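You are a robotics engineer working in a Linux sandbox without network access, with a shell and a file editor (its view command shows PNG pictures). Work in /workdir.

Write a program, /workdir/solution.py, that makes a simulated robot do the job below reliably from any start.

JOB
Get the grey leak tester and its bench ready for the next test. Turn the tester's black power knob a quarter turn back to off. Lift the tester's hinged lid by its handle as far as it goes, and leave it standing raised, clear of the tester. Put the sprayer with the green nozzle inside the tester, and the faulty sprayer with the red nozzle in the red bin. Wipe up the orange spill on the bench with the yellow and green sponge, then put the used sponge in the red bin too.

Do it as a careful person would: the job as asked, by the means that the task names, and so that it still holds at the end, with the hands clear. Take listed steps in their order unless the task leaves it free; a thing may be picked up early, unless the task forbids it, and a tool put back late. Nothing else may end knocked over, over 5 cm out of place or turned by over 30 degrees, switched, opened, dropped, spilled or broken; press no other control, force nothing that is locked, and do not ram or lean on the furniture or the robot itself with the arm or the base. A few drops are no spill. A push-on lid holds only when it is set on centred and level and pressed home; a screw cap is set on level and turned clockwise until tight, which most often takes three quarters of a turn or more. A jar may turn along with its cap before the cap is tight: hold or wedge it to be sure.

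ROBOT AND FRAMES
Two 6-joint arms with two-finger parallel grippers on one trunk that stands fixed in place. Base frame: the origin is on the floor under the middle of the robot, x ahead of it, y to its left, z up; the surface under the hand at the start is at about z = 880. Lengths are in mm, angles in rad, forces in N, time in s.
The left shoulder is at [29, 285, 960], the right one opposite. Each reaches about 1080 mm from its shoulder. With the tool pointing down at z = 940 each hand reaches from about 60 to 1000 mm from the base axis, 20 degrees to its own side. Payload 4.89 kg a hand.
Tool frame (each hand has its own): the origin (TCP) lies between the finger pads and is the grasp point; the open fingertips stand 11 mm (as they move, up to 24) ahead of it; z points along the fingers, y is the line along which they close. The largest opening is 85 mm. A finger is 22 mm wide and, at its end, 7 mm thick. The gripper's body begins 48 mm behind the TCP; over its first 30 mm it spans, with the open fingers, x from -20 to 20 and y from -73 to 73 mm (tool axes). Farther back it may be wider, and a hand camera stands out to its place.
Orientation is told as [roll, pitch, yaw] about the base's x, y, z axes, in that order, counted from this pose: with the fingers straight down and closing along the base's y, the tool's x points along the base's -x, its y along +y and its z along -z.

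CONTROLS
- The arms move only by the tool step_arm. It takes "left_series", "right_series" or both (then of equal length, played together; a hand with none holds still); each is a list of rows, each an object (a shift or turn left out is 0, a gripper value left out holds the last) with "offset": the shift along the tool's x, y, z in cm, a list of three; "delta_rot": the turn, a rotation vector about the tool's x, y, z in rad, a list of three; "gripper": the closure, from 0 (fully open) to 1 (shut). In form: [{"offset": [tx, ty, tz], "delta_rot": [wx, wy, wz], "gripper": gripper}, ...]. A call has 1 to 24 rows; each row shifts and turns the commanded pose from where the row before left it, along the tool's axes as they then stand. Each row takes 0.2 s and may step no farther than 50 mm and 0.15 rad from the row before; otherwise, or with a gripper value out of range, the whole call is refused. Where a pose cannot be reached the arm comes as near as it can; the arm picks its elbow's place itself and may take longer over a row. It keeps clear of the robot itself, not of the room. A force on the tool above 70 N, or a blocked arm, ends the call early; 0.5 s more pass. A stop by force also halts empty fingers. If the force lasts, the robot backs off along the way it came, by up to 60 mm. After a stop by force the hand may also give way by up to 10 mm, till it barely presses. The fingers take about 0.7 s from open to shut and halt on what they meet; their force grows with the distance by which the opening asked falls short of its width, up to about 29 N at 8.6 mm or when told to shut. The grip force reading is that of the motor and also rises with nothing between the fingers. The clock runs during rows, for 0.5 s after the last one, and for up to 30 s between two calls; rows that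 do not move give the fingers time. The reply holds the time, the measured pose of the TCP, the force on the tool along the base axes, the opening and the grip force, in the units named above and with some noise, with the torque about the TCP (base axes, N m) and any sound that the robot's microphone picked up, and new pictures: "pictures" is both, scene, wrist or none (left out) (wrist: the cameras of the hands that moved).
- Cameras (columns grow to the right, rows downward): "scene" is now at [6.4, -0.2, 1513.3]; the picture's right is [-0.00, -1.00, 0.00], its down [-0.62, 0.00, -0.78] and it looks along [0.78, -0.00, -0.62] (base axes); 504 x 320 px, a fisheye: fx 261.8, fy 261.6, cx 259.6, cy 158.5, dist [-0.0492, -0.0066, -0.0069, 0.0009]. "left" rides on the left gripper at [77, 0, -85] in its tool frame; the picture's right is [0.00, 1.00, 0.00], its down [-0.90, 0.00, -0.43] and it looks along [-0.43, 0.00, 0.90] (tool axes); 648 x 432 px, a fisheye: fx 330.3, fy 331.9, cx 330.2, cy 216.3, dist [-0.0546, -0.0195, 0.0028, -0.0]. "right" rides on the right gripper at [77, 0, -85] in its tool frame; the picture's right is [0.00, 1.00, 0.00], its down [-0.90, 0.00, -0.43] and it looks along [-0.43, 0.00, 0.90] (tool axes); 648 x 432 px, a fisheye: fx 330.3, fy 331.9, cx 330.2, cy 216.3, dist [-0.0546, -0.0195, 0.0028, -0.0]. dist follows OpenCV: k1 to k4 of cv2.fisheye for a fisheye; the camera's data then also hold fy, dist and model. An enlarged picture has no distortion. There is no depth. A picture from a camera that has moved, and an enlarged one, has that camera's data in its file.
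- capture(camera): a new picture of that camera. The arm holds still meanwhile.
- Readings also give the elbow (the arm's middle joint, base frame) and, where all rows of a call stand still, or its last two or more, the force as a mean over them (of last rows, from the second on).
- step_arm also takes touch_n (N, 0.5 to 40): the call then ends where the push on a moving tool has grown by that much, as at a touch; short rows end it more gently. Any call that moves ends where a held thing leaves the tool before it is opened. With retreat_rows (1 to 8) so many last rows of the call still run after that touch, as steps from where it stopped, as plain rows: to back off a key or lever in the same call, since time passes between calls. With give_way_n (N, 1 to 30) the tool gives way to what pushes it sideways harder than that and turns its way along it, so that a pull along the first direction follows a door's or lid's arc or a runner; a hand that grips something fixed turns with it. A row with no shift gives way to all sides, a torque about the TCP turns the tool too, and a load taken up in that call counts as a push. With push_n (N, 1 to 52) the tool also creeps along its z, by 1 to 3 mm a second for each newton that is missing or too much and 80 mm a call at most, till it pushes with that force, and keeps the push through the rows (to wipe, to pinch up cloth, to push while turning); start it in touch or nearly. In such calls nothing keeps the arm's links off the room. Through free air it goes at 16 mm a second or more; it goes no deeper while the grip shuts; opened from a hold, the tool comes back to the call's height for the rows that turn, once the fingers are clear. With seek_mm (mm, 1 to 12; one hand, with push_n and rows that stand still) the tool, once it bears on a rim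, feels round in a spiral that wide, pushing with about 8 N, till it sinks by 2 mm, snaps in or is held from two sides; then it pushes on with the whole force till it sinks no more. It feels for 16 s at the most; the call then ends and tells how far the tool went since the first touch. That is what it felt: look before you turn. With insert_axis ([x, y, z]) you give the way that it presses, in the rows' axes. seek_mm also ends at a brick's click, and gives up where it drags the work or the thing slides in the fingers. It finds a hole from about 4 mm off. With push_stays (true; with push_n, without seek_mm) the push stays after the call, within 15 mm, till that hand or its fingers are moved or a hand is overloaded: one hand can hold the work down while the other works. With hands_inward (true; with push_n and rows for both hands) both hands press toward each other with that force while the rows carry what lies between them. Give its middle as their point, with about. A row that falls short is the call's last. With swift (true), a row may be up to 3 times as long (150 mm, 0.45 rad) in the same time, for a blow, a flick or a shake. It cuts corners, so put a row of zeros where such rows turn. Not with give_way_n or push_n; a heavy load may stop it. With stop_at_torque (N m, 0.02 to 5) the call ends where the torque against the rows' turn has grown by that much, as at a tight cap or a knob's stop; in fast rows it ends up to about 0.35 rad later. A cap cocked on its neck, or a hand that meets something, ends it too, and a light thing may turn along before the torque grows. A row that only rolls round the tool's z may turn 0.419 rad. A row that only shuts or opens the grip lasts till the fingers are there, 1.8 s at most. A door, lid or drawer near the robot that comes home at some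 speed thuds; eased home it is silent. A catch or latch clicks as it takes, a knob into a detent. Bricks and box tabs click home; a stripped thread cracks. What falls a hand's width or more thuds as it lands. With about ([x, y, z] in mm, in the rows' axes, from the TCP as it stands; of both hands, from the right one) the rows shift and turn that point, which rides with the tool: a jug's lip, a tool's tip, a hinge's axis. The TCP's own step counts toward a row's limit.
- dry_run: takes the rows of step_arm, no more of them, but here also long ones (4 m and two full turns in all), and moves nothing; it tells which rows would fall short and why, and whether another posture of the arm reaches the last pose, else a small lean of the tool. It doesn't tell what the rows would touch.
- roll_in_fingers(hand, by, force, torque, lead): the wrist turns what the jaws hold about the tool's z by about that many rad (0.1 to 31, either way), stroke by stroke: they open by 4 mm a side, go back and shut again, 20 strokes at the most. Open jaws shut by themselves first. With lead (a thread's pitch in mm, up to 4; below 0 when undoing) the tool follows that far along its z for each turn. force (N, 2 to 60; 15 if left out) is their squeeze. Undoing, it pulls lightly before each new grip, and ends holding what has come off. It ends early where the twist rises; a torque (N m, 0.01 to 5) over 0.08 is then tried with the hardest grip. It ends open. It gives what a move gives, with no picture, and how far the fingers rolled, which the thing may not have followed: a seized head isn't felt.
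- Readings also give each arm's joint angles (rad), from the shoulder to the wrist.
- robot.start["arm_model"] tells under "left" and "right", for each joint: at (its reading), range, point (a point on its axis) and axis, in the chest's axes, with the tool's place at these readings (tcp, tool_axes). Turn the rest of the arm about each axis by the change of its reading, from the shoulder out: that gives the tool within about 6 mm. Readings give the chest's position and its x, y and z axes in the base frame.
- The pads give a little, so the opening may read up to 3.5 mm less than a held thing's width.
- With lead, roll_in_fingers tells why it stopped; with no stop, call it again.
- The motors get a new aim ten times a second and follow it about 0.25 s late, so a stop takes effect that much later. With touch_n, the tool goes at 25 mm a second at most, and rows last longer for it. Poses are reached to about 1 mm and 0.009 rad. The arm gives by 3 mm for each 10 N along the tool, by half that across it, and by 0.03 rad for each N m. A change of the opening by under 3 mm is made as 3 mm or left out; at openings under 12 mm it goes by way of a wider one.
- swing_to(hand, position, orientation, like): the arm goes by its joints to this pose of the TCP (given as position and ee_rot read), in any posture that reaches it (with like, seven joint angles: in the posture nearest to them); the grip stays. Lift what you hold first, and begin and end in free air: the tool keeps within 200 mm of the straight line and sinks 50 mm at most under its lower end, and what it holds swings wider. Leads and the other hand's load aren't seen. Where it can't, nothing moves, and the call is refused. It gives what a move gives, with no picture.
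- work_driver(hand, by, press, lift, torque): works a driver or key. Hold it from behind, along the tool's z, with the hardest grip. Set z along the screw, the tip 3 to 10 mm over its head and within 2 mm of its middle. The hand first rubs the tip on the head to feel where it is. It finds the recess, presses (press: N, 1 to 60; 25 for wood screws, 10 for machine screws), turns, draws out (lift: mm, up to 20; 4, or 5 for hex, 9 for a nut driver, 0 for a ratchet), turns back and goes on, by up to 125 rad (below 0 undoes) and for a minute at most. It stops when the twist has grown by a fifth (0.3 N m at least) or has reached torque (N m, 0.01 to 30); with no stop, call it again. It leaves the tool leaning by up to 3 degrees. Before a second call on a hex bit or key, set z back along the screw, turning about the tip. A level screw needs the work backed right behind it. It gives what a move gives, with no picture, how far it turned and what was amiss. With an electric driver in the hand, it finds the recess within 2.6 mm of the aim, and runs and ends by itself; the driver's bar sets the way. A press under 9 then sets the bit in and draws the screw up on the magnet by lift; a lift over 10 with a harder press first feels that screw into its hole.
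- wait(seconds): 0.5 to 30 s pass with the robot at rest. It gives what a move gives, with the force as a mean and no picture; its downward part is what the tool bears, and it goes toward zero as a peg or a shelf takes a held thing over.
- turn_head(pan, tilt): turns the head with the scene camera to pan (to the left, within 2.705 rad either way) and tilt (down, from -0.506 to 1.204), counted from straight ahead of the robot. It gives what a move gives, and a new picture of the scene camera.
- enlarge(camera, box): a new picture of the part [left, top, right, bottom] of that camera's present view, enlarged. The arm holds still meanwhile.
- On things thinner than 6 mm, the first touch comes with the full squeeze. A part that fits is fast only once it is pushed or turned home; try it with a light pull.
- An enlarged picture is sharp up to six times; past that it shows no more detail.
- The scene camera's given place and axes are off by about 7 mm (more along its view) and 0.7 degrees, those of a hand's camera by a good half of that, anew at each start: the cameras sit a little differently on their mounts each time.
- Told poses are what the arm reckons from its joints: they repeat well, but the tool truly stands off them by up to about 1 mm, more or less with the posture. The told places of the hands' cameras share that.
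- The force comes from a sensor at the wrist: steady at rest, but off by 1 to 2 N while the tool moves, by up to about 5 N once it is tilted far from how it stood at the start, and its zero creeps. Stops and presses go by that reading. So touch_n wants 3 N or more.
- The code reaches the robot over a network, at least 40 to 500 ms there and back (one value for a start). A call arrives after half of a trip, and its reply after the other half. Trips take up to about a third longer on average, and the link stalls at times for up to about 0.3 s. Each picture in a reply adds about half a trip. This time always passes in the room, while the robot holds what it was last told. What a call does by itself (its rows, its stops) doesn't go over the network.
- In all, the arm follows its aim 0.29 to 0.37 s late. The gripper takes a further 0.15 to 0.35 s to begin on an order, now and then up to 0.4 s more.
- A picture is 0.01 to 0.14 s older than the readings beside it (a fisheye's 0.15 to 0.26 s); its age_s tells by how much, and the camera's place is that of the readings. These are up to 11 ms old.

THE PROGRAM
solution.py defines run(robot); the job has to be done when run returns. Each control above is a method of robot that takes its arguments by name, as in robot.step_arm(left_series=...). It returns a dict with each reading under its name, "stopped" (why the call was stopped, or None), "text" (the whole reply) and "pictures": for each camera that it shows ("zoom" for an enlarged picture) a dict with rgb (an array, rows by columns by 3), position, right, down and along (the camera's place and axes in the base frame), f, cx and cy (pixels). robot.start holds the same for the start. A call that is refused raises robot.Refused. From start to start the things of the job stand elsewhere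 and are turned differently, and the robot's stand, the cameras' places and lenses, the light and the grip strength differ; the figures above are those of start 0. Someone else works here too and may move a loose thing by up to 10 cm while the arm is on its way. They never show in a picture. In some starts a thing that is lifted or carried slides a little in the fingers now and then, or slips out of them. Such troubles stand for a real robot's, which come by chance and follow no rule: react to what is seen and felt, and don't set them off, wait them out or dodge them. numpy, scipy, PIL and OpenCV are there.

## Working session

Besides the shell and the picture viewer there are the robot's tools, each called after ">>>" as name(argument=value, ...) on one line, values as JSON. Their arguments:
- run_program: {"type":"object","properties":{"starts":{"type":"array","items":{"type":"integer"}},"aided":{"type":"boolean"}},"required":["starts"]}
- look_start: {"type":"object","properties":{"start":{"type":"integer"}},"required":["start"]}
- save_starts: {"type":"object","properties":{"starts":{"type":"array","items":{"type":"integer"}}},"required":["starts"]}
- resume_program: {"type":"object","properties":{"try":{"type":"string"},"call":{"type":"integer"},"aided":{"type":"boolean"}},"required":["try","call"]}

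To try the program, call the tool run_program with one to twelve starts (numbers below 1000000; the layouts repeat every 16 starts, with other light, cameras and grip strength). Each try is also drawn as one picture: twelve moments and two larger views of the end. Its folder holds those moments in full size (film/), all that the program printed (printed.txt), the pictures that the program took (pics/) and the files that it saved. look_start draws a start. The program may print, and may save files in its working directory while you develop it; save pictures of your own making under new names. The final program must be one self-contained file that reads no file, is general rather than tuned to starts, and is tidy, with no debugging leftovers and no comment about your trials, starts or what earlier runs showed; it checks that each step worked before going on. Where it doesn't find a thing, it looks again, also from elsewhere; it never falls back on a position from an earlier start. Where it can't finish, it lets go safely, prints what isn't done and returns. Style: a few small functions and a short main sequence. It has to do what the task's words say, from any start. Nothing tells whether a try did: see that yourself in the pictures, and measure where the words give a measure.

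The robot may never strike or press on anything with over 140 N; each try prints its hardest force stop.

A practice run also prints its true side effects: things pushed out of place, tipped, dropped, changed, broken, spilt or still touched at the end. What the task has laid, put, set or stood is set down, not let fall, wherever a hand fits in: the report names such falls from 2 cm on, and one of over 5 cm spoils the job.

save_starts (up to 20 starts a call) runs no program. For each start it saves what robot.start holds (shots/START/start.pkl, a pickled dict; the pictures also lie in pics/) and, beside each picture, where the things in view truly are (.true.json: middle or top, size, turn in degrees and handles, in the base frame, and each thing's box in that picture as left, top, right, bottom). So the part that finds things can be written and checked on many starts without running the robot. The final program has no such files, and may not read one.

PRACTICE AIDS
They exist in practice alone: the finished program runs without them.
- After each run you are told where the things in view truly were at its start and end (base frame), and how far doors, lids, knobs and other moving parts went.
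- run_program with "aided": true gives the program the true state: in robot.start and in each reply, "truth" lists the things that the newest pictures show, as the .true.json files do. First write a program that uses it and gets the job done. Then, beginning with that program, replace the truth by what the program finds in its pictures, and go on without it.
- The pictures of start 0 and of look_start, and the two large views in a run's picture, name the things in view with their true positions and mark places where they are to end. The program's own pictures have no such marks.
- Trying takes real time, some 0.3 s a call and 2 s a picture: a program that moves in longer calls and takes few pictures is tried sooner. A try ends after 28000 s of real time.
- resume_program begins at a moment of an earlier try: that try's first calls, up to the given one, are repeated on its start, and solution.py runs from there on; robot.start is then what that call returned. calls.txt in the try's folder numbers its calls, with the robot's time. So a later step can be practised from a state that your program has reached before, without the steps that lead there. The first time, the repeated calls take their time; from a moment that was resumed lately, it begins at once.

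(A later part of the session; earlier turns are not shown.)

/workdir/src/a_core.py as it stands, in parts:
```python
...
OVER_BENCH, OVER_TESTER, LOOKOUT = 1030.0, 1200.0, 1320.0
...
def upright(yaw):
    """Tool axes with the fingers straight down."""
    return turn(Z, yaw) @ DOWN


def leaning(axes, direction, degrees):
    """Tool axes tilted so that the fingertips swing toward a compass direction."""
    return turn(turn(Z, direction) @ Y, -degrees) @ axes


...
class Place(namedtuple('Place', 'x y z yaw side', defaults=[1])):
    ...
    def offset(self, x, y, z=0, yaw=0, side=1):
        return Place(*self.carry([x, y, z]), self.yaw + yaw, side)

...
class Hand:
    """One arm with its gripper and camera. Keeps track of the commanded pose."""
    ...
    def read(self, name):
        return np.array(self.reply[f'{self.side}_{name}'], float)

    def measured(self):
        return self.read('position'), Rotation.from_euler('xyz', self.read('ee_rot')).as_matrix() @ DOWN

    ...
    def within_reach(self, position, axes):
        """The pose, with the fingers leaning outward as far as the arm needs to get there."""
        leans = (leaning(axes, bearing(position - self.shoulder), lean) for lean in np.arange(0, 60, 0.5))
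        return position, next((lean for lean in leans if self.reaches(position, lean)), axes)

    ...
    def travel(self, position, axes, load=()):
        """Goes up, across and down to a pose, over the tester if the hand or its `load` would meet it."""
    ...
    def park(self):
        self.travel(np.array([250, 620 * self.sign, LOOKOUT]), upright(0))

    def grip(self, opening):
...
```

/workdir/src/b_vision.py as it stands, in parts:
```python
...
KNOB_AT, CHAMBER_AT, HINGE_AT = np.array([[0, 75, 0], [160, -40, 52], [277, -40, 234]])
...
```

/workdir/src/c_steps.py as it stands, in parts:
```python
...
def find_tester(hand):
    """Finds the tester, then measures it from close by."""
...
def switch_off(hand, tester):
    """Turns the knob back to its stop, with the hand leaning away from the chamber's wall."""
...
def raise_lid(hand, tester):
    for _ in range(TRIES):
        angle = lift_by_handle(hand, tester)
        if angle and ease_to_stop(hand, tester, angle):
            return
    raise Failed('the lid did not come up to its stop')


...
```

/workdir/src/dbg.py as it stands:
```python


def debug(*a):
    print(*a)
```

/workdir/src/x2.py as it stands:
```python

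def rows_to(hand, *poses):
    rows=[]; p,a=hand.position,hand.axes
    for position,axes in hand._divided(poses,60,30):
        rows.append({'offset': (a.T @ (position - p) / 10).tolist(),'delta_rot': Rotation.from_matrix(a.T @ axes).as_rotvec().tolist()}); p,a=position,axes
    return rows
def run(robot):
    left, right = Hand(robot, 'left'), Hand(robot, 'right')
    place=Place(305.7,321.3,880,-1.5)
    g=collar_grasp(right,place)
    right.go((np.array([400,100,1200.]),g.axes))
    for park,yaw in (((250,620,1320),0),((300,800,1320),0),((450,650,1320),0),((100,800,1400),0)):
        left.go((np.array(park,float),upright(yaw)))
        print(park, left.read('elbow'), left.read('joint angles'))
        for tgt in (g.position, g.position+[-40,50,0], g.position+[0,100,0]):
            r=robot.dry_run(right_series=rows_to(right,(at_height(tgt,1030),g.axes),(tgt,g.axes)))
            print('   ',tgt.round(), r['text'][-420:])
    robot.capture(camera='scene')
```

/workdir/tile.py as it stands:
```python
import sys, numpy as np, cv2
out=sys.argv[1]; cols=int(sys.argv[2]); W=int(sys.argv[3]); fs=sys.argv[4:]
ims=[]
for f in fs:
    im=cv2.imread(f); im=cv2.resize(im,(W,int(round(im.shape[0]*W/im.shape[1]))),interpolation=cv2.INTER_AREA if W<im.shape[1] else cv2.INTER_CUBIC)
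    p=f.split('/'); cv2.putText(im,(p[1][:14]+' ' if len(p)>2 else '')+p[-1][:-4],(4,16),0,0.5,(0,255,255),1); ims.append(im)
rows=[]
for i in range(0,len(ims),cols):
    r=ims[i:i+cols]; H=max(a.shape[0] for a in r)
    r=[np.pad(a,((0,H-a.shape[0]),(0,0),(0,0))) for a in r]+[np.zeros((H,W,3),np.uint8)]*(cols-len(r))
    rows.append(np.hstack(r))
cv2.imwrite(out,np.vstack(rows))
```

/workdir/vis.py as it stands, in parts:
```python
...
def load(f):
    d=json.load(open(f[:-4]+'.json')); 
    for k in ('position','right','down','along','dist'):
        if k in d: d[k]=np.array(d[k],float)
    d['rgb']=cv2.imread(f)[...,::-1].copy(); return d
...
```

View /workdir/runs/015_start18/film.png

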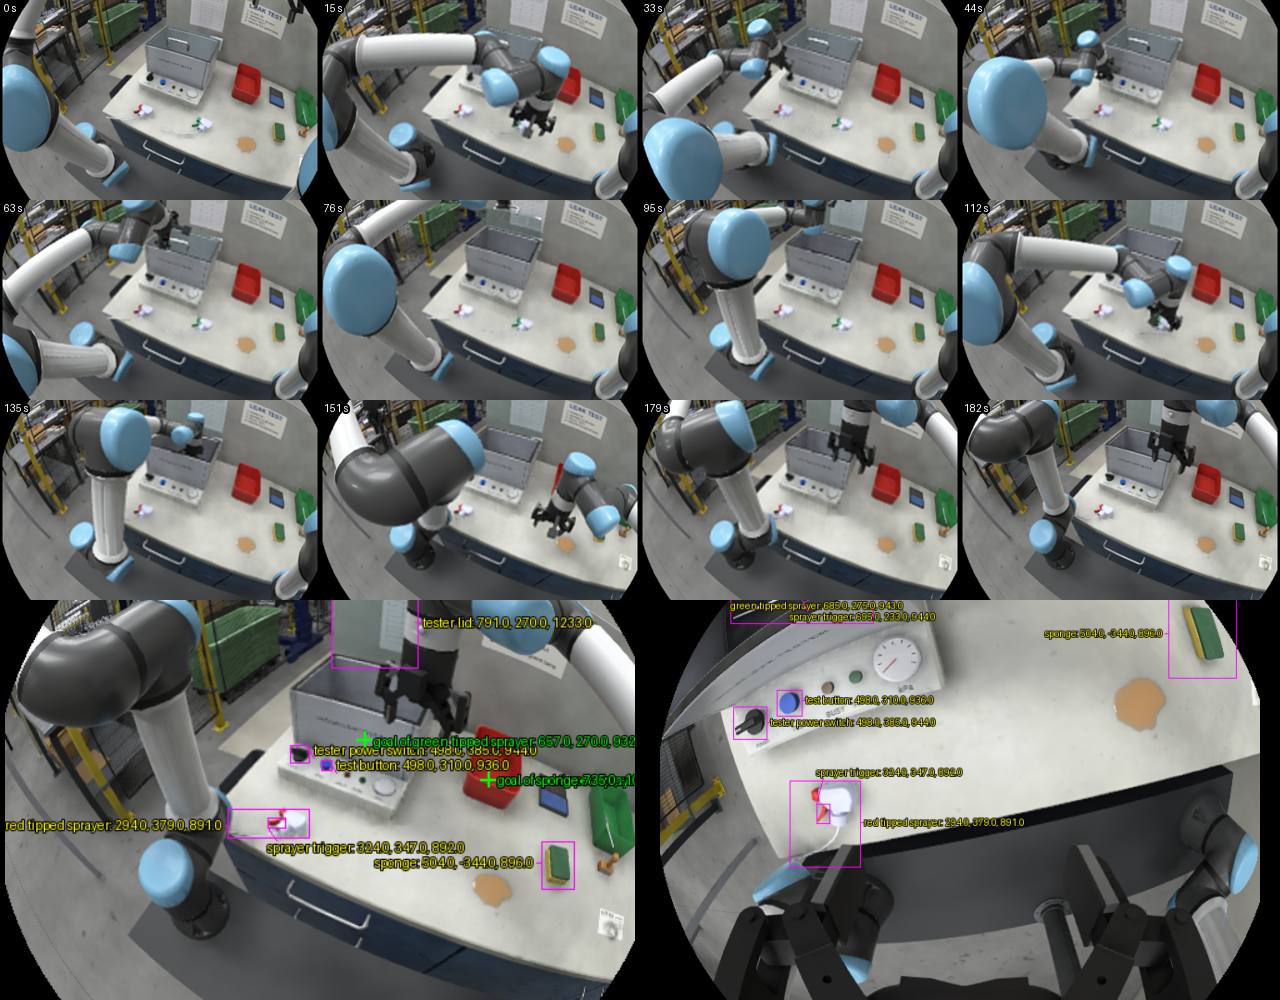

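```bash
cd /workdir && P=runs/014_start27/pics; python tile.py v/b.png 3 640 $P/131_right.png $P/134_right.png $P/138_right.png $P/155_right.png $P/195_right.png $P/198_right.png $P/218_right.png $P/120_zoom.png runs/014_start19/pics/$(ls runs/014_start19/pics | grep right.png | tail -1)
```

```text
(no output)
```

View /workdir/v/b.png

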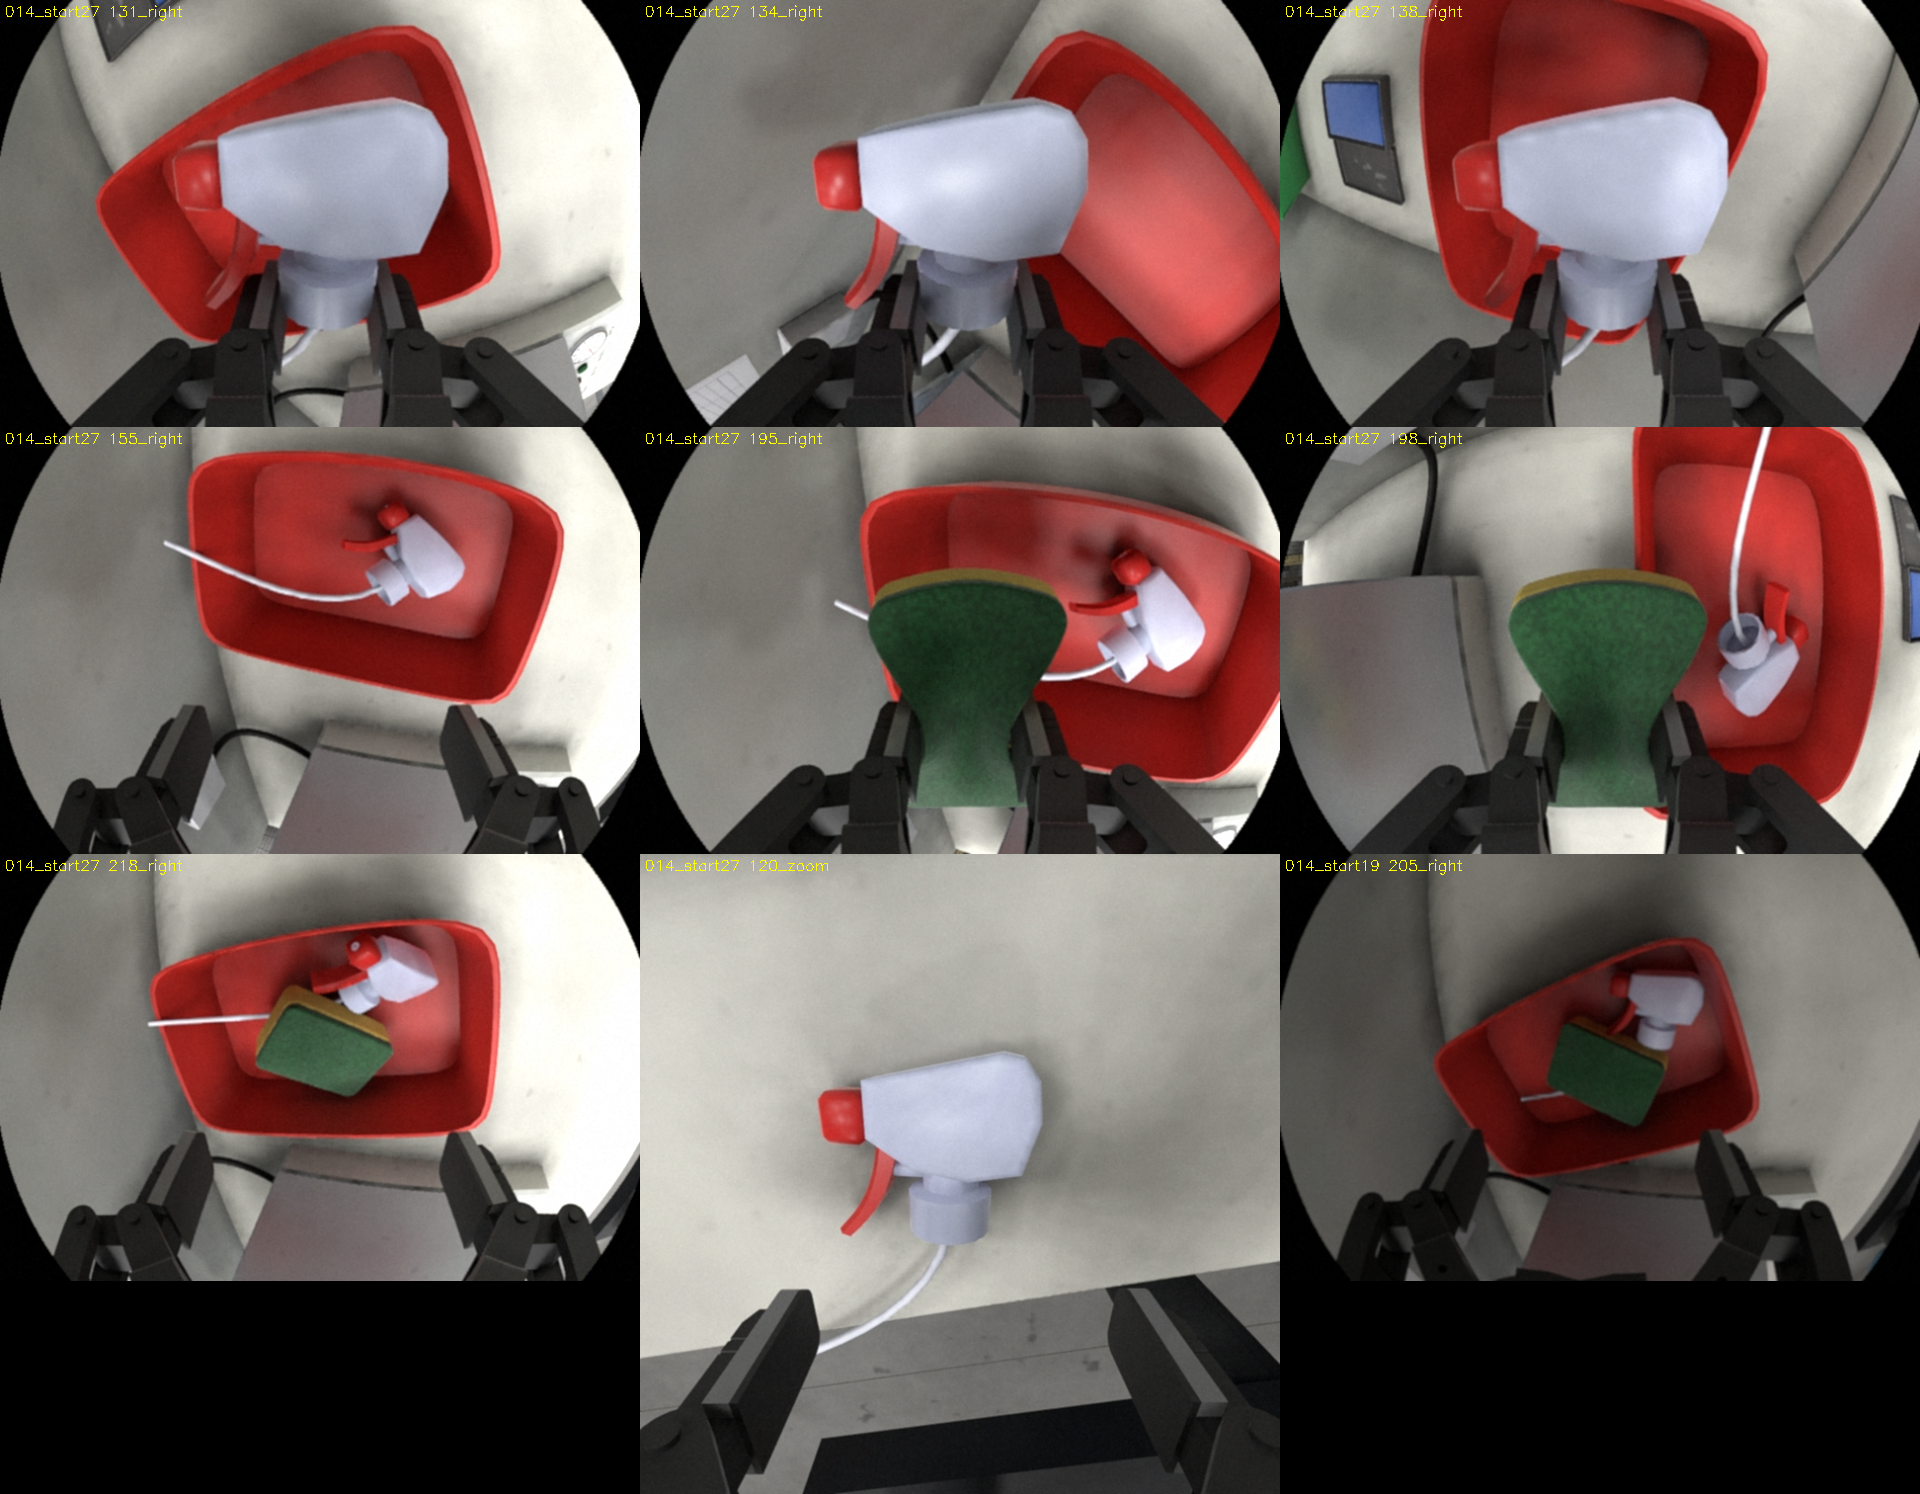

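```bash
cd /workdir && cat > t_lean.py <<'EOF'
import pickle, json, glob
for f in ('a_core','dbg','b_vision','c_steps'): exec(open(f'src/{f}.py').read())
class R:
    start=pickle.load(open('shots/0/start.pkl','rb'))
def hand(side):
    h=Hand.__new__(Hand); h.side=side; h.sign=1 if side=='left' else -1; h.shoulder=np.array([60,420*h.sign,960.]); return h
def lean(h,p,a): return round(np.degrees(np.arccos(-h.within_reach(p,a)[1][2,2])))
if __name__=='__main__':
  for s in range(16):
    T={}
    for f in glob.glob(f'shots/{s}/pics/*.true.json'):
        for t in json.load(open(f)) if isinstance(json.load(open(f)),list) else json.load(open(f))['things']: T[t['name']]=t
    b=T['red reject bin']; c=np.array(b.get('top') or b['middle']); sp=T['sponge']
    r=hand('right'); l=hand('left'); d=np.r_[c[:2]-[835,-150],0]
    print(s,d[:2],np.round(np.array(sp['middle'])-d),sp.get('turn_degrees',sp.get('turn')),'red',lean(r,d+[398,272,957],upright(0)),'bin head',lean(r,d+[781,-154,915],upright(0)),
      'sponge',[lean(r,d+[835+x,-158,920],upright(0)) for x in (38,0,-40)],'hover',lean(r,d+[873,-158,1030],upright(0)),'chamber',lean(l,d+[750,180,960],upright(0)),lean(l,d+[750,180,1200],upright(0)))
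  print(sp)
EOF
python t_lean.py
```

```text
Traceback (most recent call last):
  File "/workdir/t_lean.py", line 15, in <module>
    print(s,d[:2],np.round(np.array(sp['middle'])-d),sp.get('turn_degrees',sp.get('turn')),'red',lean(r,d+[398,272,957],upright(0)),'bin head',lean(r,d+[781,-154,915],upright(0)),
                                    ~~^^^^^^^^^^
KeyError: 'middle'
```

```bash
cd /workdir && python - <<'EOF'
import json,glob
f=glob.glob('shots/0/pics/*scene.true.json')[0]
print(open(f).read()[:1500])
EOF
```

```text
{"time_s": 0.0, "things": [{"name": "tester power switch", "centre": [598.0, 335.0, 944.0], "handles": [[598.0, 335.0, 951.0]], "moves": "turns", "axis": [0.0, 0.0, -1.0], "pivot": [598.0, 335.0, 931.0], "now": 90.0, "shut_open": [0.0, 90.0], "box": [151, 171, 162, 187]}, {"name": "tester lid", "centre": [755.0, 220.0, 1109.0], "handles": [[665.0, 220.0, 1149.0]], "moves": "turns", "axis": [0.0, 1.0, 0.0], "pivot": [875.0, 220.0, 1114.0], "now": -0.0, "shut_open": [0.0, 100.0], "box": [137, 92, 241, 133]}, {"name": "green tipped sprayer", "centre": [446.0, 61.0, 891.0], "size": [188.0, 29.0, 140.0], "yaw": -95.0, "tilt": 87, "foot_top_z": [864.0, 918.0], "box": [198, 209, 271, 250]}, {"name": "red tipped sprayer", "centre": [389.0, 325.0, 891.0], "size": [188.0, 29.0, 140.0], "yaw": -90.0, "tilt": 87, "foot_top_z": [864.0, 918.0], "box": [109, 215, 182, 267]}, {"name": "red reject bin", "top": [835.0, -150.0, 883.0], "size": [131.0, 226.0], "yaw": -90.0}, {"name": "sponge", "centre": [706.0, -399.0, 896.0], "corners": [[758.0, -414.0, 883.0], [700.0, -345.0, 897.0], [654.0, -384.0, 883.0], [712.0, -453.0, 883.0]], "top_z": 912.0, "box": [351, 157, 376, 182]}]}
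```

```bash
cd /workdir && sed -i "s/sp\['middle'\]/sp['centre']/; s/sp.get('turn_degrees',sp.get('turn'))/round(wrap(bearing(np.subtract(sp['corners'][1],sp['corners'][0])),180))/" t_lean.py && python t_lean.py
```

```text
0 [0. 0.] [ 706. -399.  896.] -50 red 0 bin head 0 sponge [0, 0, 0] hover 1 chamber 0 0
1 [50. 50.] [ 415. -410.  896.] -31 red 0 bin head 0 sponge [7, 0, 0] hover 14 chamber 0 2
2 [-100.   50.] [ 604. -394.  896.] -81 red 0 bin head 0 sponge [0, 0, 0] hover 0 chamber 0 0
3 [100.   0.] [ 620. -178.  896.] 89 red 0 bin head 0 sponge [14, 5, 0] hover 20 chamber 0 12
4 [50.  0.] [ 561. -496.  896.] -34 red 0 bin head 0 sponge [3, 0, 0] hover 10 chamber 0 4
5 [ 0. 50.] [ 654. -101.  896.] -3 red 0 bin head 0 sponge [0, 0, 0] hover 4 chamber 0 0
6 [0. 0.] [ 505. -357.  896.] -36 red 0 bin head 0 sponge [0, 0, 0] hover 1 chamber 0 0
7 [50.  0.] [ 542. -443.  896.] -19 red 0 bin head 0 sponge [3, 0, 0] hover 10 chamber 0 4
8 [100.   0.] [ 432. -420.  896.] -20 red 0 bin head 0 sponge [14, 5, 0] hover 20 chamber 0 12
9 [100.   0.] [ 575. -314.  896.] -78 red 0 bin head 0 sponge [14, 5, 0] hover 20 chamber 0 12
10 [0. 0.] [ 555. -348.  896.] -3 red 0 bin head 0 sponge [0, 0, 0] hover 1 chamber 0 0
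11 [100.  50.] [ 576. -315.  896.] -85 red 0 bin head 0 sponge [17, 9, 1] hover 24 chamber 0 10
12 [ 50. -50.] [ 715. -391.  896.] -60 red 0 bin head 0 sponge [0, 0, 0] hover 8 chamber 0 7
13 [ 0. 50.] [ 686. -372.  896.] -28 red 0 bin head 0 sponge [0, 0, 0] hover 4 chamber 0 0
14 [  0. -50.] [ 642. -439.  896.] -77 red 0 bin head 0 sponge [0, 0, 0] hover 0 chamber 0 0
15 [50.  0.] [ 625. -207.  896.] -9 red 0 bin head 0 sponge [3, 0, 0] hover 10 chamber 0 4
{'name': 'sponge', 'centre': [675.0, -207.0, 896.0], 'corners': [[724.0, -185.0, 883.0], [635.0, -171.0, 883.0], [626.0, -230.0, 883.0], [715.0, -244.0, 909.0]], 'top_z': 912.0, 'box': [145, 247, 175, 288]}
```

```bash
cd /workdir && python - <<'EOF'
s=open('src/x2.py').read()
s=s.replace("(((250,620,1320),0),((300,800,1320),0),((450,650,1320),0),((100,800,1400),0))","(((520,540,1320),0),((560,480,1400),0),((440,480,1450),0),((520,400,1450),0),((560,600,1400),0))")
s=s.replace("for tgt in (g.position, g.position+[-40,50,0], g.position+[0,100,0]):","for tgt in (g.position, g.position+[-30,0,0],g.position+[-30,50,0], g.position+[0,100,0], g.position+[70,70,0]):")
s=s.replace("r['text'][-420:]","r['text'][11:130]")
open('src/x2.py','w').write(s)
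EOF
./mk.sh src/a_core.py src/dbg.py src/b_vision.py src/c_steps.py src/x2.py
```

```text
(no output)
```

>>> resume_program(try="014_start18", call=90)

```text
start 18: the program ran to its end; ended at 185 s after 36 calls; force stops 0; side effects: sponge was laid on the spill, not wiped over it; picture: runs/016_start18/film.png
truly, at the start (base frame, mm): tester power switch middle [498.0, 385.0, 944.0], turned to 90.0 degrees (shut 0.0, open 90.0); tester lid middle [655.0, 270.0, 1109.0], turned to -0.0 degrees (shut 0.0, open 100.0); green tipped sprayer middle [346.0, 111.0, 891.0], turned -95.0 degrees; tester chamber top [657.0, 270.0, 932.0], turned -90.0 degrees; red tipped sprayer middle [289.0, 375.0, 891.0], turned -90.0 degrees; red reject bin top [735.0, -100.0, 883.0], turned -90.0 degrees; sponge middle [504.0, -344.0, 896.0]
truly, at the end (base frame, mm): tester power switch middle [498.0, 385.0, 944.0], turned to -0.0 degrees (shut 0.0, open 90.0); tester lid middle [791.0, 270.0, 1233.0], turned to 100.0 degrees (shut 0.0, open 100.0); green tipped sprayer middle [685.0, 275.0, 943.0], turned -125.0 degrees; tester chamber top [657.0, 270.0, 932.0], turned -90.0 degrees; red tipped sprayer middle [290.0, 376.0, 891.0], turned -91.0 degrees; red reject bin top [735.0, -100.0, 883.0], turned -90.0 degrees; sponge middle [504.0, -344.0, 896.0]; test button middle [498.0, 310.0, 936.0], slid to -0.0 (shut 0.0, open 4.0); sprayer trigger middle [322.0, 347.0, 892.0], turned to -0.0 degrees (shut 0.0, open 20.0); sprayer trigger middle [695.0, 233.0, 944.0], turned to -0.0 degrees (shut 0.0, open 20.0)
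truly, parts that move: tester power switch turns from 0 (shut) to 90 (open) degrees: 90 at the start, -0 to 90 on the way, -0 at the end; tester lid turns from 0 (shut) to 100 (open) degrees: -0 at the start, -0 to 100 on the way, 100 at the end; test button slides from 0 (shut) to 4 (open) mm: -0 at the start, -0 to -0 on the way, -0 at the end; sprayer trigger turns from 0 (shut) to 20 (open) degrees: -0 at the start, -0 to -0 on the way, -0 at the end; sprayer trigger turns from 0 (shut) to 20 (open) degrees: -0 at the start, -0 to -0 on the way, -0 at the end; sprayer trigger turns from 0 (shut) to 20 (open) degrees: -0 at the start, -0 to -0 on the way, -0 at the end
0 rad; another 
    [267. 373. 905.] would fall short: row 4, 5, 6, 7, 8, 9 (row 4: the arm would meet the other arm; short by 33.0 mm and 0.0 rad; no clear
    [297. 423. 905.] would fall short: row 5, 6, 7, 8, 9, 10 (row 5: the arm would meet the other arm; short by 53.0 mm and 0.0 rad; another
    [367. 393. 905.] would fall short: row 6 (row 6: the arm would meet the other arm; short by 24.0 mm and 0.0 rad; another posture of the 
(440, 480, 1450) [  78.   422.2 1385. ] [-0.513  0.038  0.     0.63   0.67   1.569 -0.515]
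    [297. 323. 905.] s in reach
    [267. 323. 905.] would fall short: row 6 (row 6: the arm would meet the other arm; short by 26.0 mm and 0.0 rad; another posture of the 
    [267. 373. 905.] would fall short: row 5, 6, 7 (row 5: the arm would meet the other arm; short by 22.0 mm and 0.0 rad; another posture o
    [297. 423. 905.] would fall short: row 6, 7 (row 6: the arm would meet the other arm; short by 19.0 mm and 0.0 rad; another posture of t
    [367. 393. 905.] s in reach
(520, 400, 1450) [ 166.1  440.  1371.1] [-0.253  0.255  0.     0.365  0.639  1.566 -0.255]
    [297. 323. 905.] would fall short: row 4, 5, 6, 7, 8 (row 4: the arm would meet the other arm; short by 20.0 mm and 0.0 rad; another pos
    [267. 323. 905.] would fall short: row 4, 5, 6, 7, 8, 9 (row 4: the arm would meet the other arm; short by 10.0 mm and 0.0 rad; another 
    [267. 373. 905.] would fall short: row 4, 5, 6, 7, 8, 9 (row 4: the arm would meet the other arm; short by 33.0 mm and 0.0 rad; no clear
    [297. 423. 905.] would fall short: row 5, 6, 7, 8, 9, 10 (row 5: the arm would meet the other arm; short by 54.0 mm and 0.0 rad; another
    [367. 393. 905.] s in reach
(560, 600, 1400) [ 180.9  494.  1361.1] [-0.6    0.34   0.     0.422  0.763  1.569 -0.602]
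    [297. 323. 905.] would fall short: row 4, 5, 6, 7, 8 (row 4: the arm would meet the other arm; short by 31.0 mm and 0.0 rad; another pos
    [267. 323. 905.] would fall short: row 4, 5, 6, 7, 8, 9 (row 4: the arm would meet the other arm; short by 4.0 mm and 0.0 rad; no clear 
    [267. 373. 905.] would fall short: row 4, 5, 6, 7, 8, 9 (row 4: the arm would meet the other arm; short by 36.0 mm and 0.0 rad; no clear
    [297. 423. 905.] would fall short: row 4, 5, 6, 7, 8, 9, 10 (row 4: the arm would meet the other arm; short by 17.0 mm and 0.0 rad; no c
    [367. 393. 905.] would fall short: row 5, 6, 7, 8, 9 (row 5: the arm would meet the other arm; short by 39.0 mm and 0.0 rad; another pos
```

```bash
cd /workdir && cat runs/016_start18/printed.txt
```

```text
(520, 540, 1320) [  69.2  416.9 1385. ] [-0.539  0.016  0.     1.086  1.1    1.573 -0.541]
    [297. 323. 905.] s in reach
    [267. 323. 905.] would fall short: row 6 (row 6: the arm would meet the other arm; short by 13.0 mm and 0.0 rad; no clear posture reache
    [267. 373. 905.] would fall short: row 5, 6, 7 (row 5: the arm would meet the other arm; short by 16.0 mm and 0.0 rad; another posture o
    [297. 423. 905.] would fall short: row 7 (row 7: the arm would meet the other arm; short by 57.0 mm and 0.0 rad; another posture of the 
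    [367. 393. 905.] s in reach
(560, 480, 1400) [ 154.9  450.9 1372.8] [-0.387  0.237  0.     0.576  0.815  1.573 -0.389]
    [297. 323. 905.] would fall short: row 4, 5, 6, 7, 8 (row 4: the arm would meet the other arm; short by 22.0 mm and 0.0 rad; another pos
    [267. 323. 905.] would fall short: row 4, 5, 6, 7, 8, 9 (row 4: the arm would meet the other arm; short by 10.0 mm and 0.0 rad; another 
    [267. 373. 905.] would fall short: row 4, 5, 6, 7, 8, 9 (row 4: the arm would meet the other arm; short by 33.0 mm and 0.0 rad; no clear
    [297. 423. 905.] would fall short: row 5, 6, 7, 8, 9, 10 (row 5: the arm would meet the other arm; short by 53.0 mm and 0.0 rad; another
    [367. 393. 905.] would fall short: row 6 (row 6: the arm would meet the other arm; short by 24.0 mm and 0.0 rad; another posture of the 
(440, 480, 1450) [  78.   422.2 1385. ] [-0.513  0.038  0.     0.63   0.67   1.569 -0.515]
    [297. 323. 905.] s in reach
    [267. 323. 905.] would fall short: row 6 (row 6: the arm would meet the other arm; short by 26.0 mm and 0.0 rad; another posture of the 
    [267. 373. 905.] would fall short: row 5, 6, 7 (row 5: the arm would meet the other arm; short by 22.0 mm and 0.0 rad; another posture o
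    [297. 423. 905.] would fall short: row 6, 7 (row 6: the arm would meet the other arm; short by 19.0 mm and 0.0 rad; another posture of t
    [367. 393. 905.] s in reach
(520, 400, 1450) [ 166.1  440.  1371.1] [-0.253  0.255  0.     0.365  0.639  1.566 -0.255]
    [297. 323. 905.] would fall short: row 4, 5, 6, 7, 8 (row 4: the arm would meet the other arm; short by 20.0 mm and 0.0 rad; another pos
    [267. 323. 905.] would fall short: row 4, 5, 6, 7, 8, 9 (row 4: the arm would meet the other arm; short by 10.0 mm and 0.0 rad; another 
    [267. 373. 905.] would fall short: row 4, 5, 6, 7, 8, 9 (row 4: the arm would meet the other arm; short by 33.0 mm and 0.0 rad; no clear
    [297. 423. 905.] would fall short: row 5, 6, 7, 8, 9, 10 (row 5: the arm would meet the other arm; short by 54.0 mm and 0.0 rad; another
    [367. 393. 905.] s in reach
(560, 600, 1400) [ 180.9  494.  1361.1] [-0.6    0.34   0.     0.422  0.763  1.569 -0.602]
    [297. 323. 905.] would fall short: row 4, 5, 6, 7, 8 (row 4: the arm would meet the other arm; short by 31.0 mm and 0.0 rad; another pos
    [267. 323. 905.] would fall short: row 4, 5, 6, 7, 8, 9 (row 4: the arm would meet the other arm; short by 4.0 mm and 0.0 rad; no clear 
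    [267. 373. 905.] would fall short: row 4, 5, 6, 7, 8, 9 (row 4: the arm would meet the other arm; short by 36.0 mm and 0.0 rad; no clear
    [297. 423. 905.] would fall short: row 4, 5, 6, 7, 8, 9, 10 (row 4: the arm would meet the other arm; short by 17.0 mm and 0.0 rad; no c
    [367. 393. 905.] would fall short: row 5, 6, 7, 8, 9 (row 5: the arm would meet the other arm; short by 39.0 mm and 0.0 rad; another pos
```

```bash
cd /workdir && python - <<'EOF'
s=open('src/x2.py').read()
s=s.replace("(((520,540,1320),0),((560,480,1400),0),((440,480,1450),0),((520,400,1450),0),((560,600,1400),0))","(((440,460,1580),25),((460,360,1580),10),((420,520,1560),35))")
s=s.replace("upright(yaw)))","leaning(upright(0),yaw,80)))")
s=s.replace("g.position+[70,70,0]):","g.position+[70,70,0],g.position+[-50,-80,0]):")
open('src/x2.py','w').write(s)
EOF
./mk.sh src/a_core.py src/dbg.py src/b_vision.py src/c_steps.py src/x2.py
```

```text
(no output)
```

>>> resume_program(try="014_start18", call=90)

```text
start 18: the program ran to its end; ended at 182 s after 27 calls; force stops 0; side effects: sponge was laid on the spill, not wiped over it; picture: runs/017_start18/film.png
truly, at the start (base frame, mm): tester power switch middle [498.0, 385.0, 944.0], turned to 90.0 degrees (shut 0.0, open 90.0); tester lid middle [655.0, 270.0, 1109.0], turned to -0.0 degrees (shut 0.0, open 100.0); green tipped sprayer middle [346.0, 111.0, 891.0], turned -95.0 degrees; tester chamber top [657.0, 270.0, 932.0], turned -90.0 degrees; red tipped sprayer middle [289.0, 375.0, 891.0], turned -90.0 degrees; red reject bin top [735.0, -100.0, 883.0], turned -90.0 degrees; sponge middle [504.0, -344.0, 896.0]
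truly, at the end (base frame, mm): tester power switch middle [498.0, 385.0, 944.0], turned to -0.0 degrees (shut 0.0, open 90.0); tester lid middle [791.0, 270.0, 1233.0], turned to 100.0 degrees (shut 0.0, open 100.0); green tipped sprayer middle [685.0, 275.0, 943.0], turned -125.0 degrees; tester chamber top [657.0, 270.0, 932.0], turned -90.0 degrees; red tipped sprayer middle [291.0, 377.0, 891.0], turned -93.0 degrees; red reject bin top [735.0, -100.0, 883.0], turned -90.0 degrees; sponge middle [504.0, -344.0, 896.0]; test button middle [498.0, 310.0, 936.0], slid to -0.0 (shut 0.0, open 4.0); sprayer trigger middle [322.0, 347.0, 892.0], turned to -0.0 degrees (shut 0.0, open 20.0); sprayer trigger middle [695.0, 233.0, 944.0], turned to -0.0 degrees (shut 0.0, open 20.0)
truly, parts that move: tester power switch turns from 0 (shut) to 90 (open) degrees: 90 at the start, -0 to 90 on the way, -0 at the end; tester lid turns from 0 (shut) to 100 (open) degrees: -0 at the start, -0 to 100 on the way, 100 at the end; test button slides from 0 (shut) to 4 (open) mm: -0 at the start, -0 to -0 on the way, -0 at the end; sprayer trigger turns from 0 (shut) to 20 (open) degrees: -0 at the start, -0 to -0 on the way, -0 at the end; sprayer trigger turns from 0 (shut) to 20 (open) degrees: -0 at the start, -0 to -0 on the way, -0 at the end; sprayer trigger turns from 0 (shut) to 20 (open) degrees: -0 at the start, -0 to -0 on the way, -0 at the end
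(440, 460, 1580) [-141.9  297.1 1312.9] [-0.518 -0.59   0.     1.592  2.395  1.492 -0.45 ]
    [297. 323. 905.] s in reach
    [267. 323. 905.] s in reach
    [267. 373. 905.] s in reach
    [297. 423. 905.] would fall short: row 7 (row 7: joint 3 at its end (1 is at the shoulder); short by 14.0 mm and 0.0 rad; another postur
    [367. 393. 905.] s in reach
    [247. 243. 905.] would fall short: row 8 (row 8: the arm would meet the other arm; short by 7.0 mm and 0.0 rad; no clear posture reaches
(460, 360, 1580) [-150.9  368.  1326.1] [-0.209 -0.536  0.     1.578  2.443  1.538 -0.183]
    [297. 323. 905.] s in reach
    [267. 323. 905.] s in reach
    [267. 373. 905.] s in reach
    [297. 423. 905.] would fall short: row 7 (row 7: joint 3 at its end (1 is at the shoulder); short by 14.0 mm and 0.0 rad; another postur
    [367. 393. 905.] s in reach
    [247. 243. 905.] s in reach
(420, 520, 1560) [-127.9  251.1 1301.9] [-0.705 -0.637  0.     1.669  2.433  1.473 -0.628]
    [297. 323. 905.] s in reach
    [267. 323. 905.] would fall short: row 9 (row 9: the arm would meet the other arm; short by 30.0 mm and 0.0 rad; no clear posture reache
    [267. 373. 905.] s in reach
    [297. 423. 905.] would fall short: row 7 (row 7: joint 3 at its end (1 is at the shoulder); short by 14.0 mm and 0.0 rad; another postur
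    [367. 393. 905.] s in reach
    [247. 243. 905.] would fall short: row 7, 8 (row 7: the arm would meet the other arm; short by 7.0 mm and 0.0 rad; no clear posture reac
```

```bash
cd /workdir && cat runs/017_start18/printed.txt
```

```text
(440, 460, 1580) [-141.9  297.1 1312.9] [-0.518 -0.59   0.     1.592  2.395  1.492 -0.45 ]
    [297. 323. 905.] s in reach
    [267. 323. 905.] s in reach
    [267. 373. 905.] s in reach
    [297. 423. 905.] would fall short: row 7 (row 7: joint 3 at its end (1 is at the shoulder); short by 14.0 mm and 0.0 rad; another postur
    [367. 393. 905.] s in reach
    [247. 243. 905.] would fall short: row 8 (row 8: the arm would meet the other arm; short by 7.0 mm and 0.0 rad; no clear posture reaches
(460, 360, 1580) [-150.9  368.  1326.1] [-0.209 -0.536  0.     1.578  2.443  1.538 -0.183]
    [297. 323. 905.] s in reach
    [267. 323. 905.] s in reach
    [267. 373. 905.] s in reach
    [297. 423. 905.] would fall short: row 7 (row 7: joint 3 at its end (1 is at the shoulder); short by 14.0 mm and 0.0 rad; another postur
    [367. 393. 905.] s in reach
    [247. 243. 905.] s in reach
(420, 520, 1560) [-127.9  251.1 1301.9] [-0.705 -0.637  0.     1.669  2.433  1.473 -0.628]
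    [297. 323. 905.] s in reach
    [267. 323. 905.] would fall short: row 9 (row 9: the arm would meet the other arm; short by 30.0 mm and 0.0 rad; no clear posture reache
    [267. 373. 905.] s in reach
    [297. 423. 905.] would fall short: row 7 (row 7: joint 3 at its end (1 is at the shoulder); short by 14.0 mm and 0.0 rad; another postur
    [367. 393. 905.] s in reach
    [247. 243. 905.] would fall short: row 7, 8 (row 7: the arm would meet the other arm; short by 7.0 mm and 0.0 rad; no clear posture reac
```

```bash
cd /workdir && python - <<'EOF'
def sub(path, old, new):
    s=open(path).read(); assert s.count(old)==1,(path,old,s.count(old)); open(path,'w').write(s.replace(old,new))
A,B,C='src/a_core.py','src/b_vision.py','src/c_steps.py'
sub(A,'''        self.travel(np.array([250, 620 * self.sign, LOOKOUT]), upright(0))
''','''        """Folds the arm up and back, out of the other arm's way."""
        self.travel(np.array([460, 360 * self.sign, 1580]), leaning(upright(0), 10 * self.sign, 80))
''')
open('src/x2.py','w').write('''

_p=Hand._play
def _play(self,rows,**o):
    r=_p(self,rows,**o)
    p,a=self.measured()
    print(len(rows),o,'at',self.position.round(),'miss',(p-self.position).round(1),np.degrees(Rotation.from_matrix(self.axes.T@a).as_rotvec()).round(2),self.read('wrist_force'),self.read('ft_torque'),(r or '')[:30])
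    return r
Hand._play=_play
def run(robot):
    left, right = Hand(robot, 'left'), Hand(robot, 'right')
    right.park()
    tester = find_tester(left)
    left.chamber = right.chamber = tester.offset(*CHAMBER_AT)
    switch_off(left, tester)
    raise_lid(left, tester)
''')
EOF
./mk.sh src/a_core.py src/dbg.py src/b_vision.py src/c_steps.py src/x2.py
```

```text
(no output)
```

>>> run_program(starts=[21], aided=true)

```text
start 21: the program crashed; ended at 76 s after 40 calls; force stops 0; side effects: tester lid is still touched; tester lid was not taken as far as it goes; sponge was laid on the spill, not wiped over it; picture: runs/018_start21/film.png
truly, at the start (base frame, mm): tester power switch middle [598.0, 385.0, 944.0], turned to 90.0 degrees (shut 0.0, open 90.0); tester lid middle [755.0, 270.0, 1109.0], turned to -0.0 degrees (shut 0.0, open 100.0); green tipped sprayer middle [446.0, 111.0, 891.0], turned -95.0 degrees; red tipped sprayer middle [389.0, 375.0, 891.0], turned -90.0 degrees; red reject bin top [835.0, -100.0, 883.0], turned -90.0 degrees; sponge middle [654.0, -51.0, 896.0]
truly, at the end (base frame, mm): tester power switch middle [598.0, 385.0, 944.0], turned to -0.0 degrees (shut 0.0, open 90.0); tester lid middle [827.0, 270.0, 1224.0], turned to 69.1 degrees (shut 0.0, open 100.0); green tipped sprayer middle [446.0, 111.0, 891.0], turned -95.0 degrees; red tipped sprayer middle [389.0, 375.0, 891.0], turned -90.0 degrees; red reject bin top [835.0, -100.0, 883.0], turned -90.0 degrees; sponge middle [654.0, -51.0, 896.0]
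truly, parts that move: tester power switch turns from 0 (shut) to 90 (open) degrees: 90 at the start, -0 to 90 on the way, -0 at the end; tester lid turns from 0 (shut) to 100 (open) degrees: -0 at the start, -0 to 69.1 on the way, 69.1 at the end; sprayer trigger turns from 0 (shut) to 20 (open) degrees: -0 at the start, -0 to -0 on the way, -0 at the end; sprayer trigger turns from 0 (shut) to 20 (open) degrees: -0 at the start, -0 to -0 on the way, -0 at the end; test button slides from 0 (shut) to 4 (open) mm: -0 at the start, -0 to -0 on the way, -0 at the end; top drawer slides from 0 (shut) to 420 (open) mm: 0 at the start, 0 to 0 on the way, 0 at the end; sprayer trigger turns from 0 (shut) to 20 (open) degrees: -0 at the start, -0 to -0 on the way, -0 at the end
] [0. 0. 0.] [1.6 0.2 2. ] [-0.09  0.42 -0.36] stopped in row 6 (left hand): 
knob ['heard: click', 'stopped in row 6 (left hand): the torque grew by the amount asked; the commanded pose is now the measured one'] [1.6 0.2 2. ]
1 {} at [591. 386. 968.] miss [-0.1  0.   0. ] [ 0.52 -0.47  0.21] [-0.4  0.1 -0.7] [-0.01 -0.12  0.01] 
4 {} at [ 561.  385. 1032.] miss [-1.2 -0.6 -1. ] [ 0.52 -0.47  0.21] [-0.4  0.  -0.9] [ 0.01 -0.13  0.01] 
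24 {} at [ 561.  305. 1060.] miss [-0.9 -0.6 -1.5] [-0.29 -0.69 -0.12] [ 0.1 -0.3 -0.1] [0.04 0.01 0.01] 
1 {} at [ 561.  305. 1060.] miss [-0.9 -0.8 -1.5] [-0.69 -0.69 -0.06] [ 0.3 -0.2  0. ] [0.02 0.03 0.  ] 
match power knob 75.0 [0.89] [595.5, 381.9, 880.0, 88.5, 1.0]
22 {} at [ 602.  270. 1209.] miss [-2.4 -2.7 -1.7] [ 0.49 -0.45  0.36] [-0.9  0.5  0.1] [-0.06 -0.15 -0.04] 
1 {} at [ 602.  270. 1209.] miss [-2.5 -2.7 -1.7] [ 0.49 -0.53  0.44] [-0.7  0.5  0.2] [-0.06 -0.11 -0.04] 
9 {'touch_n': 8} at [ 651.  269. 1160.] miss [-1.8 -2.4 -1.5] [ 0.49 -0.53  0.44] [-1.   0.3 -0.1] [-0.05 -0.16 -0.02] 
1 {} at [ 651.  269. 1160.] miss [ 0.1 -2.4  0.8] [ 0.89 -0.49  0.24] [6.4 0.  4.4] [-0.24 -0.24 -0.17] 
24 {} at [ 747.  267. 1304.] miss [-6.3 -0.7  2.6] [ 0.78 -0.98  0.16] [-7.3  6.3 -7.8] [-0.06  0.18  0.22] 
11 {} at [ 826.  265. 1336.] miss [-6.6  0.3  5.8] [ 1.39 -1.24  0.05] [-7.4 10.3 -3.6] [-0.04  0.08  0.24] 
SHORT left [ 825.60208061  265.29888822 1336.29653644] [ 819.   265.6 1342.1] time: 75.7
left_position: [819.0, 265.6, 1342.1]
left_ee_rot: [-0.548, -0.019, 1.562]
left_wrist_force: [-7.4, 10.3, -3.6]
left_ft_torque: [-0.04, 0.08, 0.24]
left_grip_width: 11.6
left_finger_force: 42.5
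left_joint angles: [0.037, 0.476, 0.0, 0.677, 1.702, 1.602, 1.585]
left_elbow: [254.1, 406.1, 1
Traceback (most recent call last):
  File "solution.py", line 849, in run
    raise_lid(left, tester)
    ~~~~~~~~~^^^^^^^^^^^^^^
  File "solution.py", line 535, in raise_lid
    angle = lift_by_handle(hand, tester)
  File "solution.py", line 505, in lift_by_handle
    hand.go(*map(on_handle, arc), step=10)
    ~~~~~~~^^^^^^^^^^^^^^^^^^^^^^^^^^^^^^^
  File "solution.py", line 189, in go
    raise Failed(f'the {self.side} arm did not get through ({stopped})')
<run_path>.Failed: the left arm did not get through (it fell short)
```

```bash
cd /workdir && cat runs/018_start21/printed.txt | cut -c1-200
```

```text
12 {} at [ 460. -360. 1580.] miss [-0.2  0.7  0. ] [ 0.01 -0.15 -0.12] [ 1.5 -1.7 -1. ] [-0.09 -0.05  0.2 ] 
6 {} at [ 340.  200. 1320.] miss [-0.1 -0.1  0.4] [-0.    0.11  0.11] [ 0.4 -0.4  0.2] [ 0.05  0.04 -0.01] 
match tester 650 [0.75] [587.0, 302.4, 880.0, -0.5, 1.0]
match tester 210.0 [0.87] [586.7, 302.2, 880.0, 0.0, 1.0]
11 {} at [ 372.   12. 1030.] miss [-0.2 -0.  -0.1] [-0.11  0.11  0.11] [0.1 0.2 0.5] [-0.02  0.02  0.  ] 
4 {} at [ 417.  -48. 1030.] miss [-0.  -0.6  0.2] [-0.11  0.11  0.11] [-0.1  0.  -0.1] [-0.02  0.   -0.02] 
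4 {} at [ 392. -108. 1030.] miss [-0.3 -0.8  0.7] [-0.11  0.11  0.11] [0.  0.3 0.2] [-0.06  0.   -0.01] 
calibrate left [-3.8   3.45  0.52] [ 0.38 -0.37 -0.01 -0.02]
20 {} at [ 552.  297. 1060.] miss [-0.2 -0.4  0.9] [-0.    0.11  0.11] [0.1 0.1 0. ] [-0.04  0.    0.01] 
match tester 210.0 [0.85] [595.8, 309.7, 880.0, -1.1, 1.0]
13 {} at [ 561.  385. 1032.] miss [-0.7 -0.8  0.6] [-0.02 -0.1   0.21] [-0.7  0.7  0.2] [-0.1  -0.11 -0.04] 
1 {} at [ 561.  385. 1032.] miss [-0.6 -0.6  0.3] [-0.02 -0.1   0.21] [-0.6  0.4  0.2] [-0.06 -0.11 -0.02] 
9 {'touch_n': 8} at [591. 385. 969.] miss [ 0.1 -0.7  0.4] [-0.02 -0.1   0.21] [-0.8  0.5 -0.1] [-0.08 -0.15 -0.01] 
1 {} at [591. 385. 969.] miss [ 0.1 -0.2  0.4] [-0.12 -0.1  -0.62] [-0.3  0.3 -0.2] [-0.34 -0.11  0.33] 
22 {} at [591. 385. 969.] miss [ 0.2  1.1 -0.7] [-1.24 -1.04 -0.  ] [ 3.   4.5 -0.7] [0.38 0.68 0.09] 
6 {'stop_at_torque': 0.3} at [591. 386. 968.] miss [0. 0. 0.] [0. 0. 0.] [1.6 0.2 2. ] [-0.09  0.42 -0.36] stopped in row 6 (left hand): 
knob ['heard: click', 'stopped in row 6 (left hand): the torque grew by the amount asked; the commanded pose is now the measured one'] [1.6 0.2 2. ]
1 {} at [591. 386. 968.] miss [-0.1  0.   0. ] [ 0.52 -0.47  0.21] [-0.4  0.1 -0.7] [-0.01 -0.12  0.01] 
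4 {} at [ 561.  385. 1032.] miss [-1.2 -0.6 -1. ] [ 0.52 -0.47  0.21] [-0.4  0.  -0.9] [ 0.01 -0.13  0.01] 
24 {} at [ 561.  305. 1060.] miss [-0.9 -0.6 -1.5] [-0.29 -0.69 -0.12] [ 0.1 -0.3 -0.1] [0.04 0.01 0.01] 
1 {} at [ 561.  305. 1060.] miss [-0.9 -0.8 -1.5] [-0.69 -0.69 -0.06] [ 0.3 -0.2  0. ] [0.02 0.03 0.  ] 
match power knob 75.0 [0.89] [595.5, 381.9, 880.0, 88.5, 1.0]
22 {} at [ 602.  270. 1209.] miss [-2.4 -2.7 -1.7] [ 0.49 -0.45  0.36] [-0.9  0.5  0.1] [-0.06 -0.15 -0.04] 
1 {} at [ 602.  270. 1209.] miss [-2.5 -2.7 -1.7] [ 0.49 -0.53  0.44] [-0.7  0.5  0.2] [-0.06 -0.11 -0.04] 
9 {'touch_n': 8} at [ 651.  269. 1160.] miss [-1.8 -2.4 -1.5] [ 0.49 -0.53  0.44] [-1.   0.3 -0.1] [-0.05 -0.16 -0.02] 
1 {} at [ 651.  269. 1160.] miss [ 0.1 -2.4  0.8] [ 0.89 -0.49  0.24] [6.4 0.  4.4] [-0.24 -0.24 -0.17] 
24 {} at [ 747.  267. 1304.] miss [-6.3 -0.7  2.6] [ 0.78 -0.98  0.16] [-7.3  6.3 -7.8] [-0.06  0.18  0.22] 
11 {} at [ 826.  265. 1336.] miss [-6.6  0.3  5.8] [ 1.39 -1.24  0.05] [-7.4 10.3 -3.6] [-0.04  0.08  0.24] 
SHORT left [ 825.60208061  265.29888822 1336.29653644] [ 819.   265.6 1342.1] time: 75.7
left_position: [819.0, 265.6, 1342.1]
left_ee_rot: [-0.548, -0.019, 1.562]
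left_wrist_force: [-7.4, 10.3, -3.6]
left_ft_torque: [-0.04, 0.08, 0.24]
left_grip_width: 11.6
left_finger_force: 42.5
left_joint angles: [0.037, 0.476, 0.0, 0.677, 1.702, 1.602, 1.585]
left_elbow: [254.1, 406.1, 1
Traceback (most recent call last):
  File "solution.py", line 849, in run
    raise_lid(left, tester)
    ~~~~~~~~~^^^^^^^^^^^^^^
  File "solution.py", line 535, in raise_lid
    angle = lift_by_handle(hand, tester)
  File "solution.py", line 505, in lift_by_handle
    hand.go(*map(on_handle, arc), step=10)
    ~~~~~~~^^^^^^^^^^^^^^^^^^^^^^^^^^^^^^^
  File "solution.py", line 189, in go
    raise Failed(f'the {self.side} arm did not get through ({stopped})')
<run_path>.Failed: the left arm did not get through (it fell short)
```

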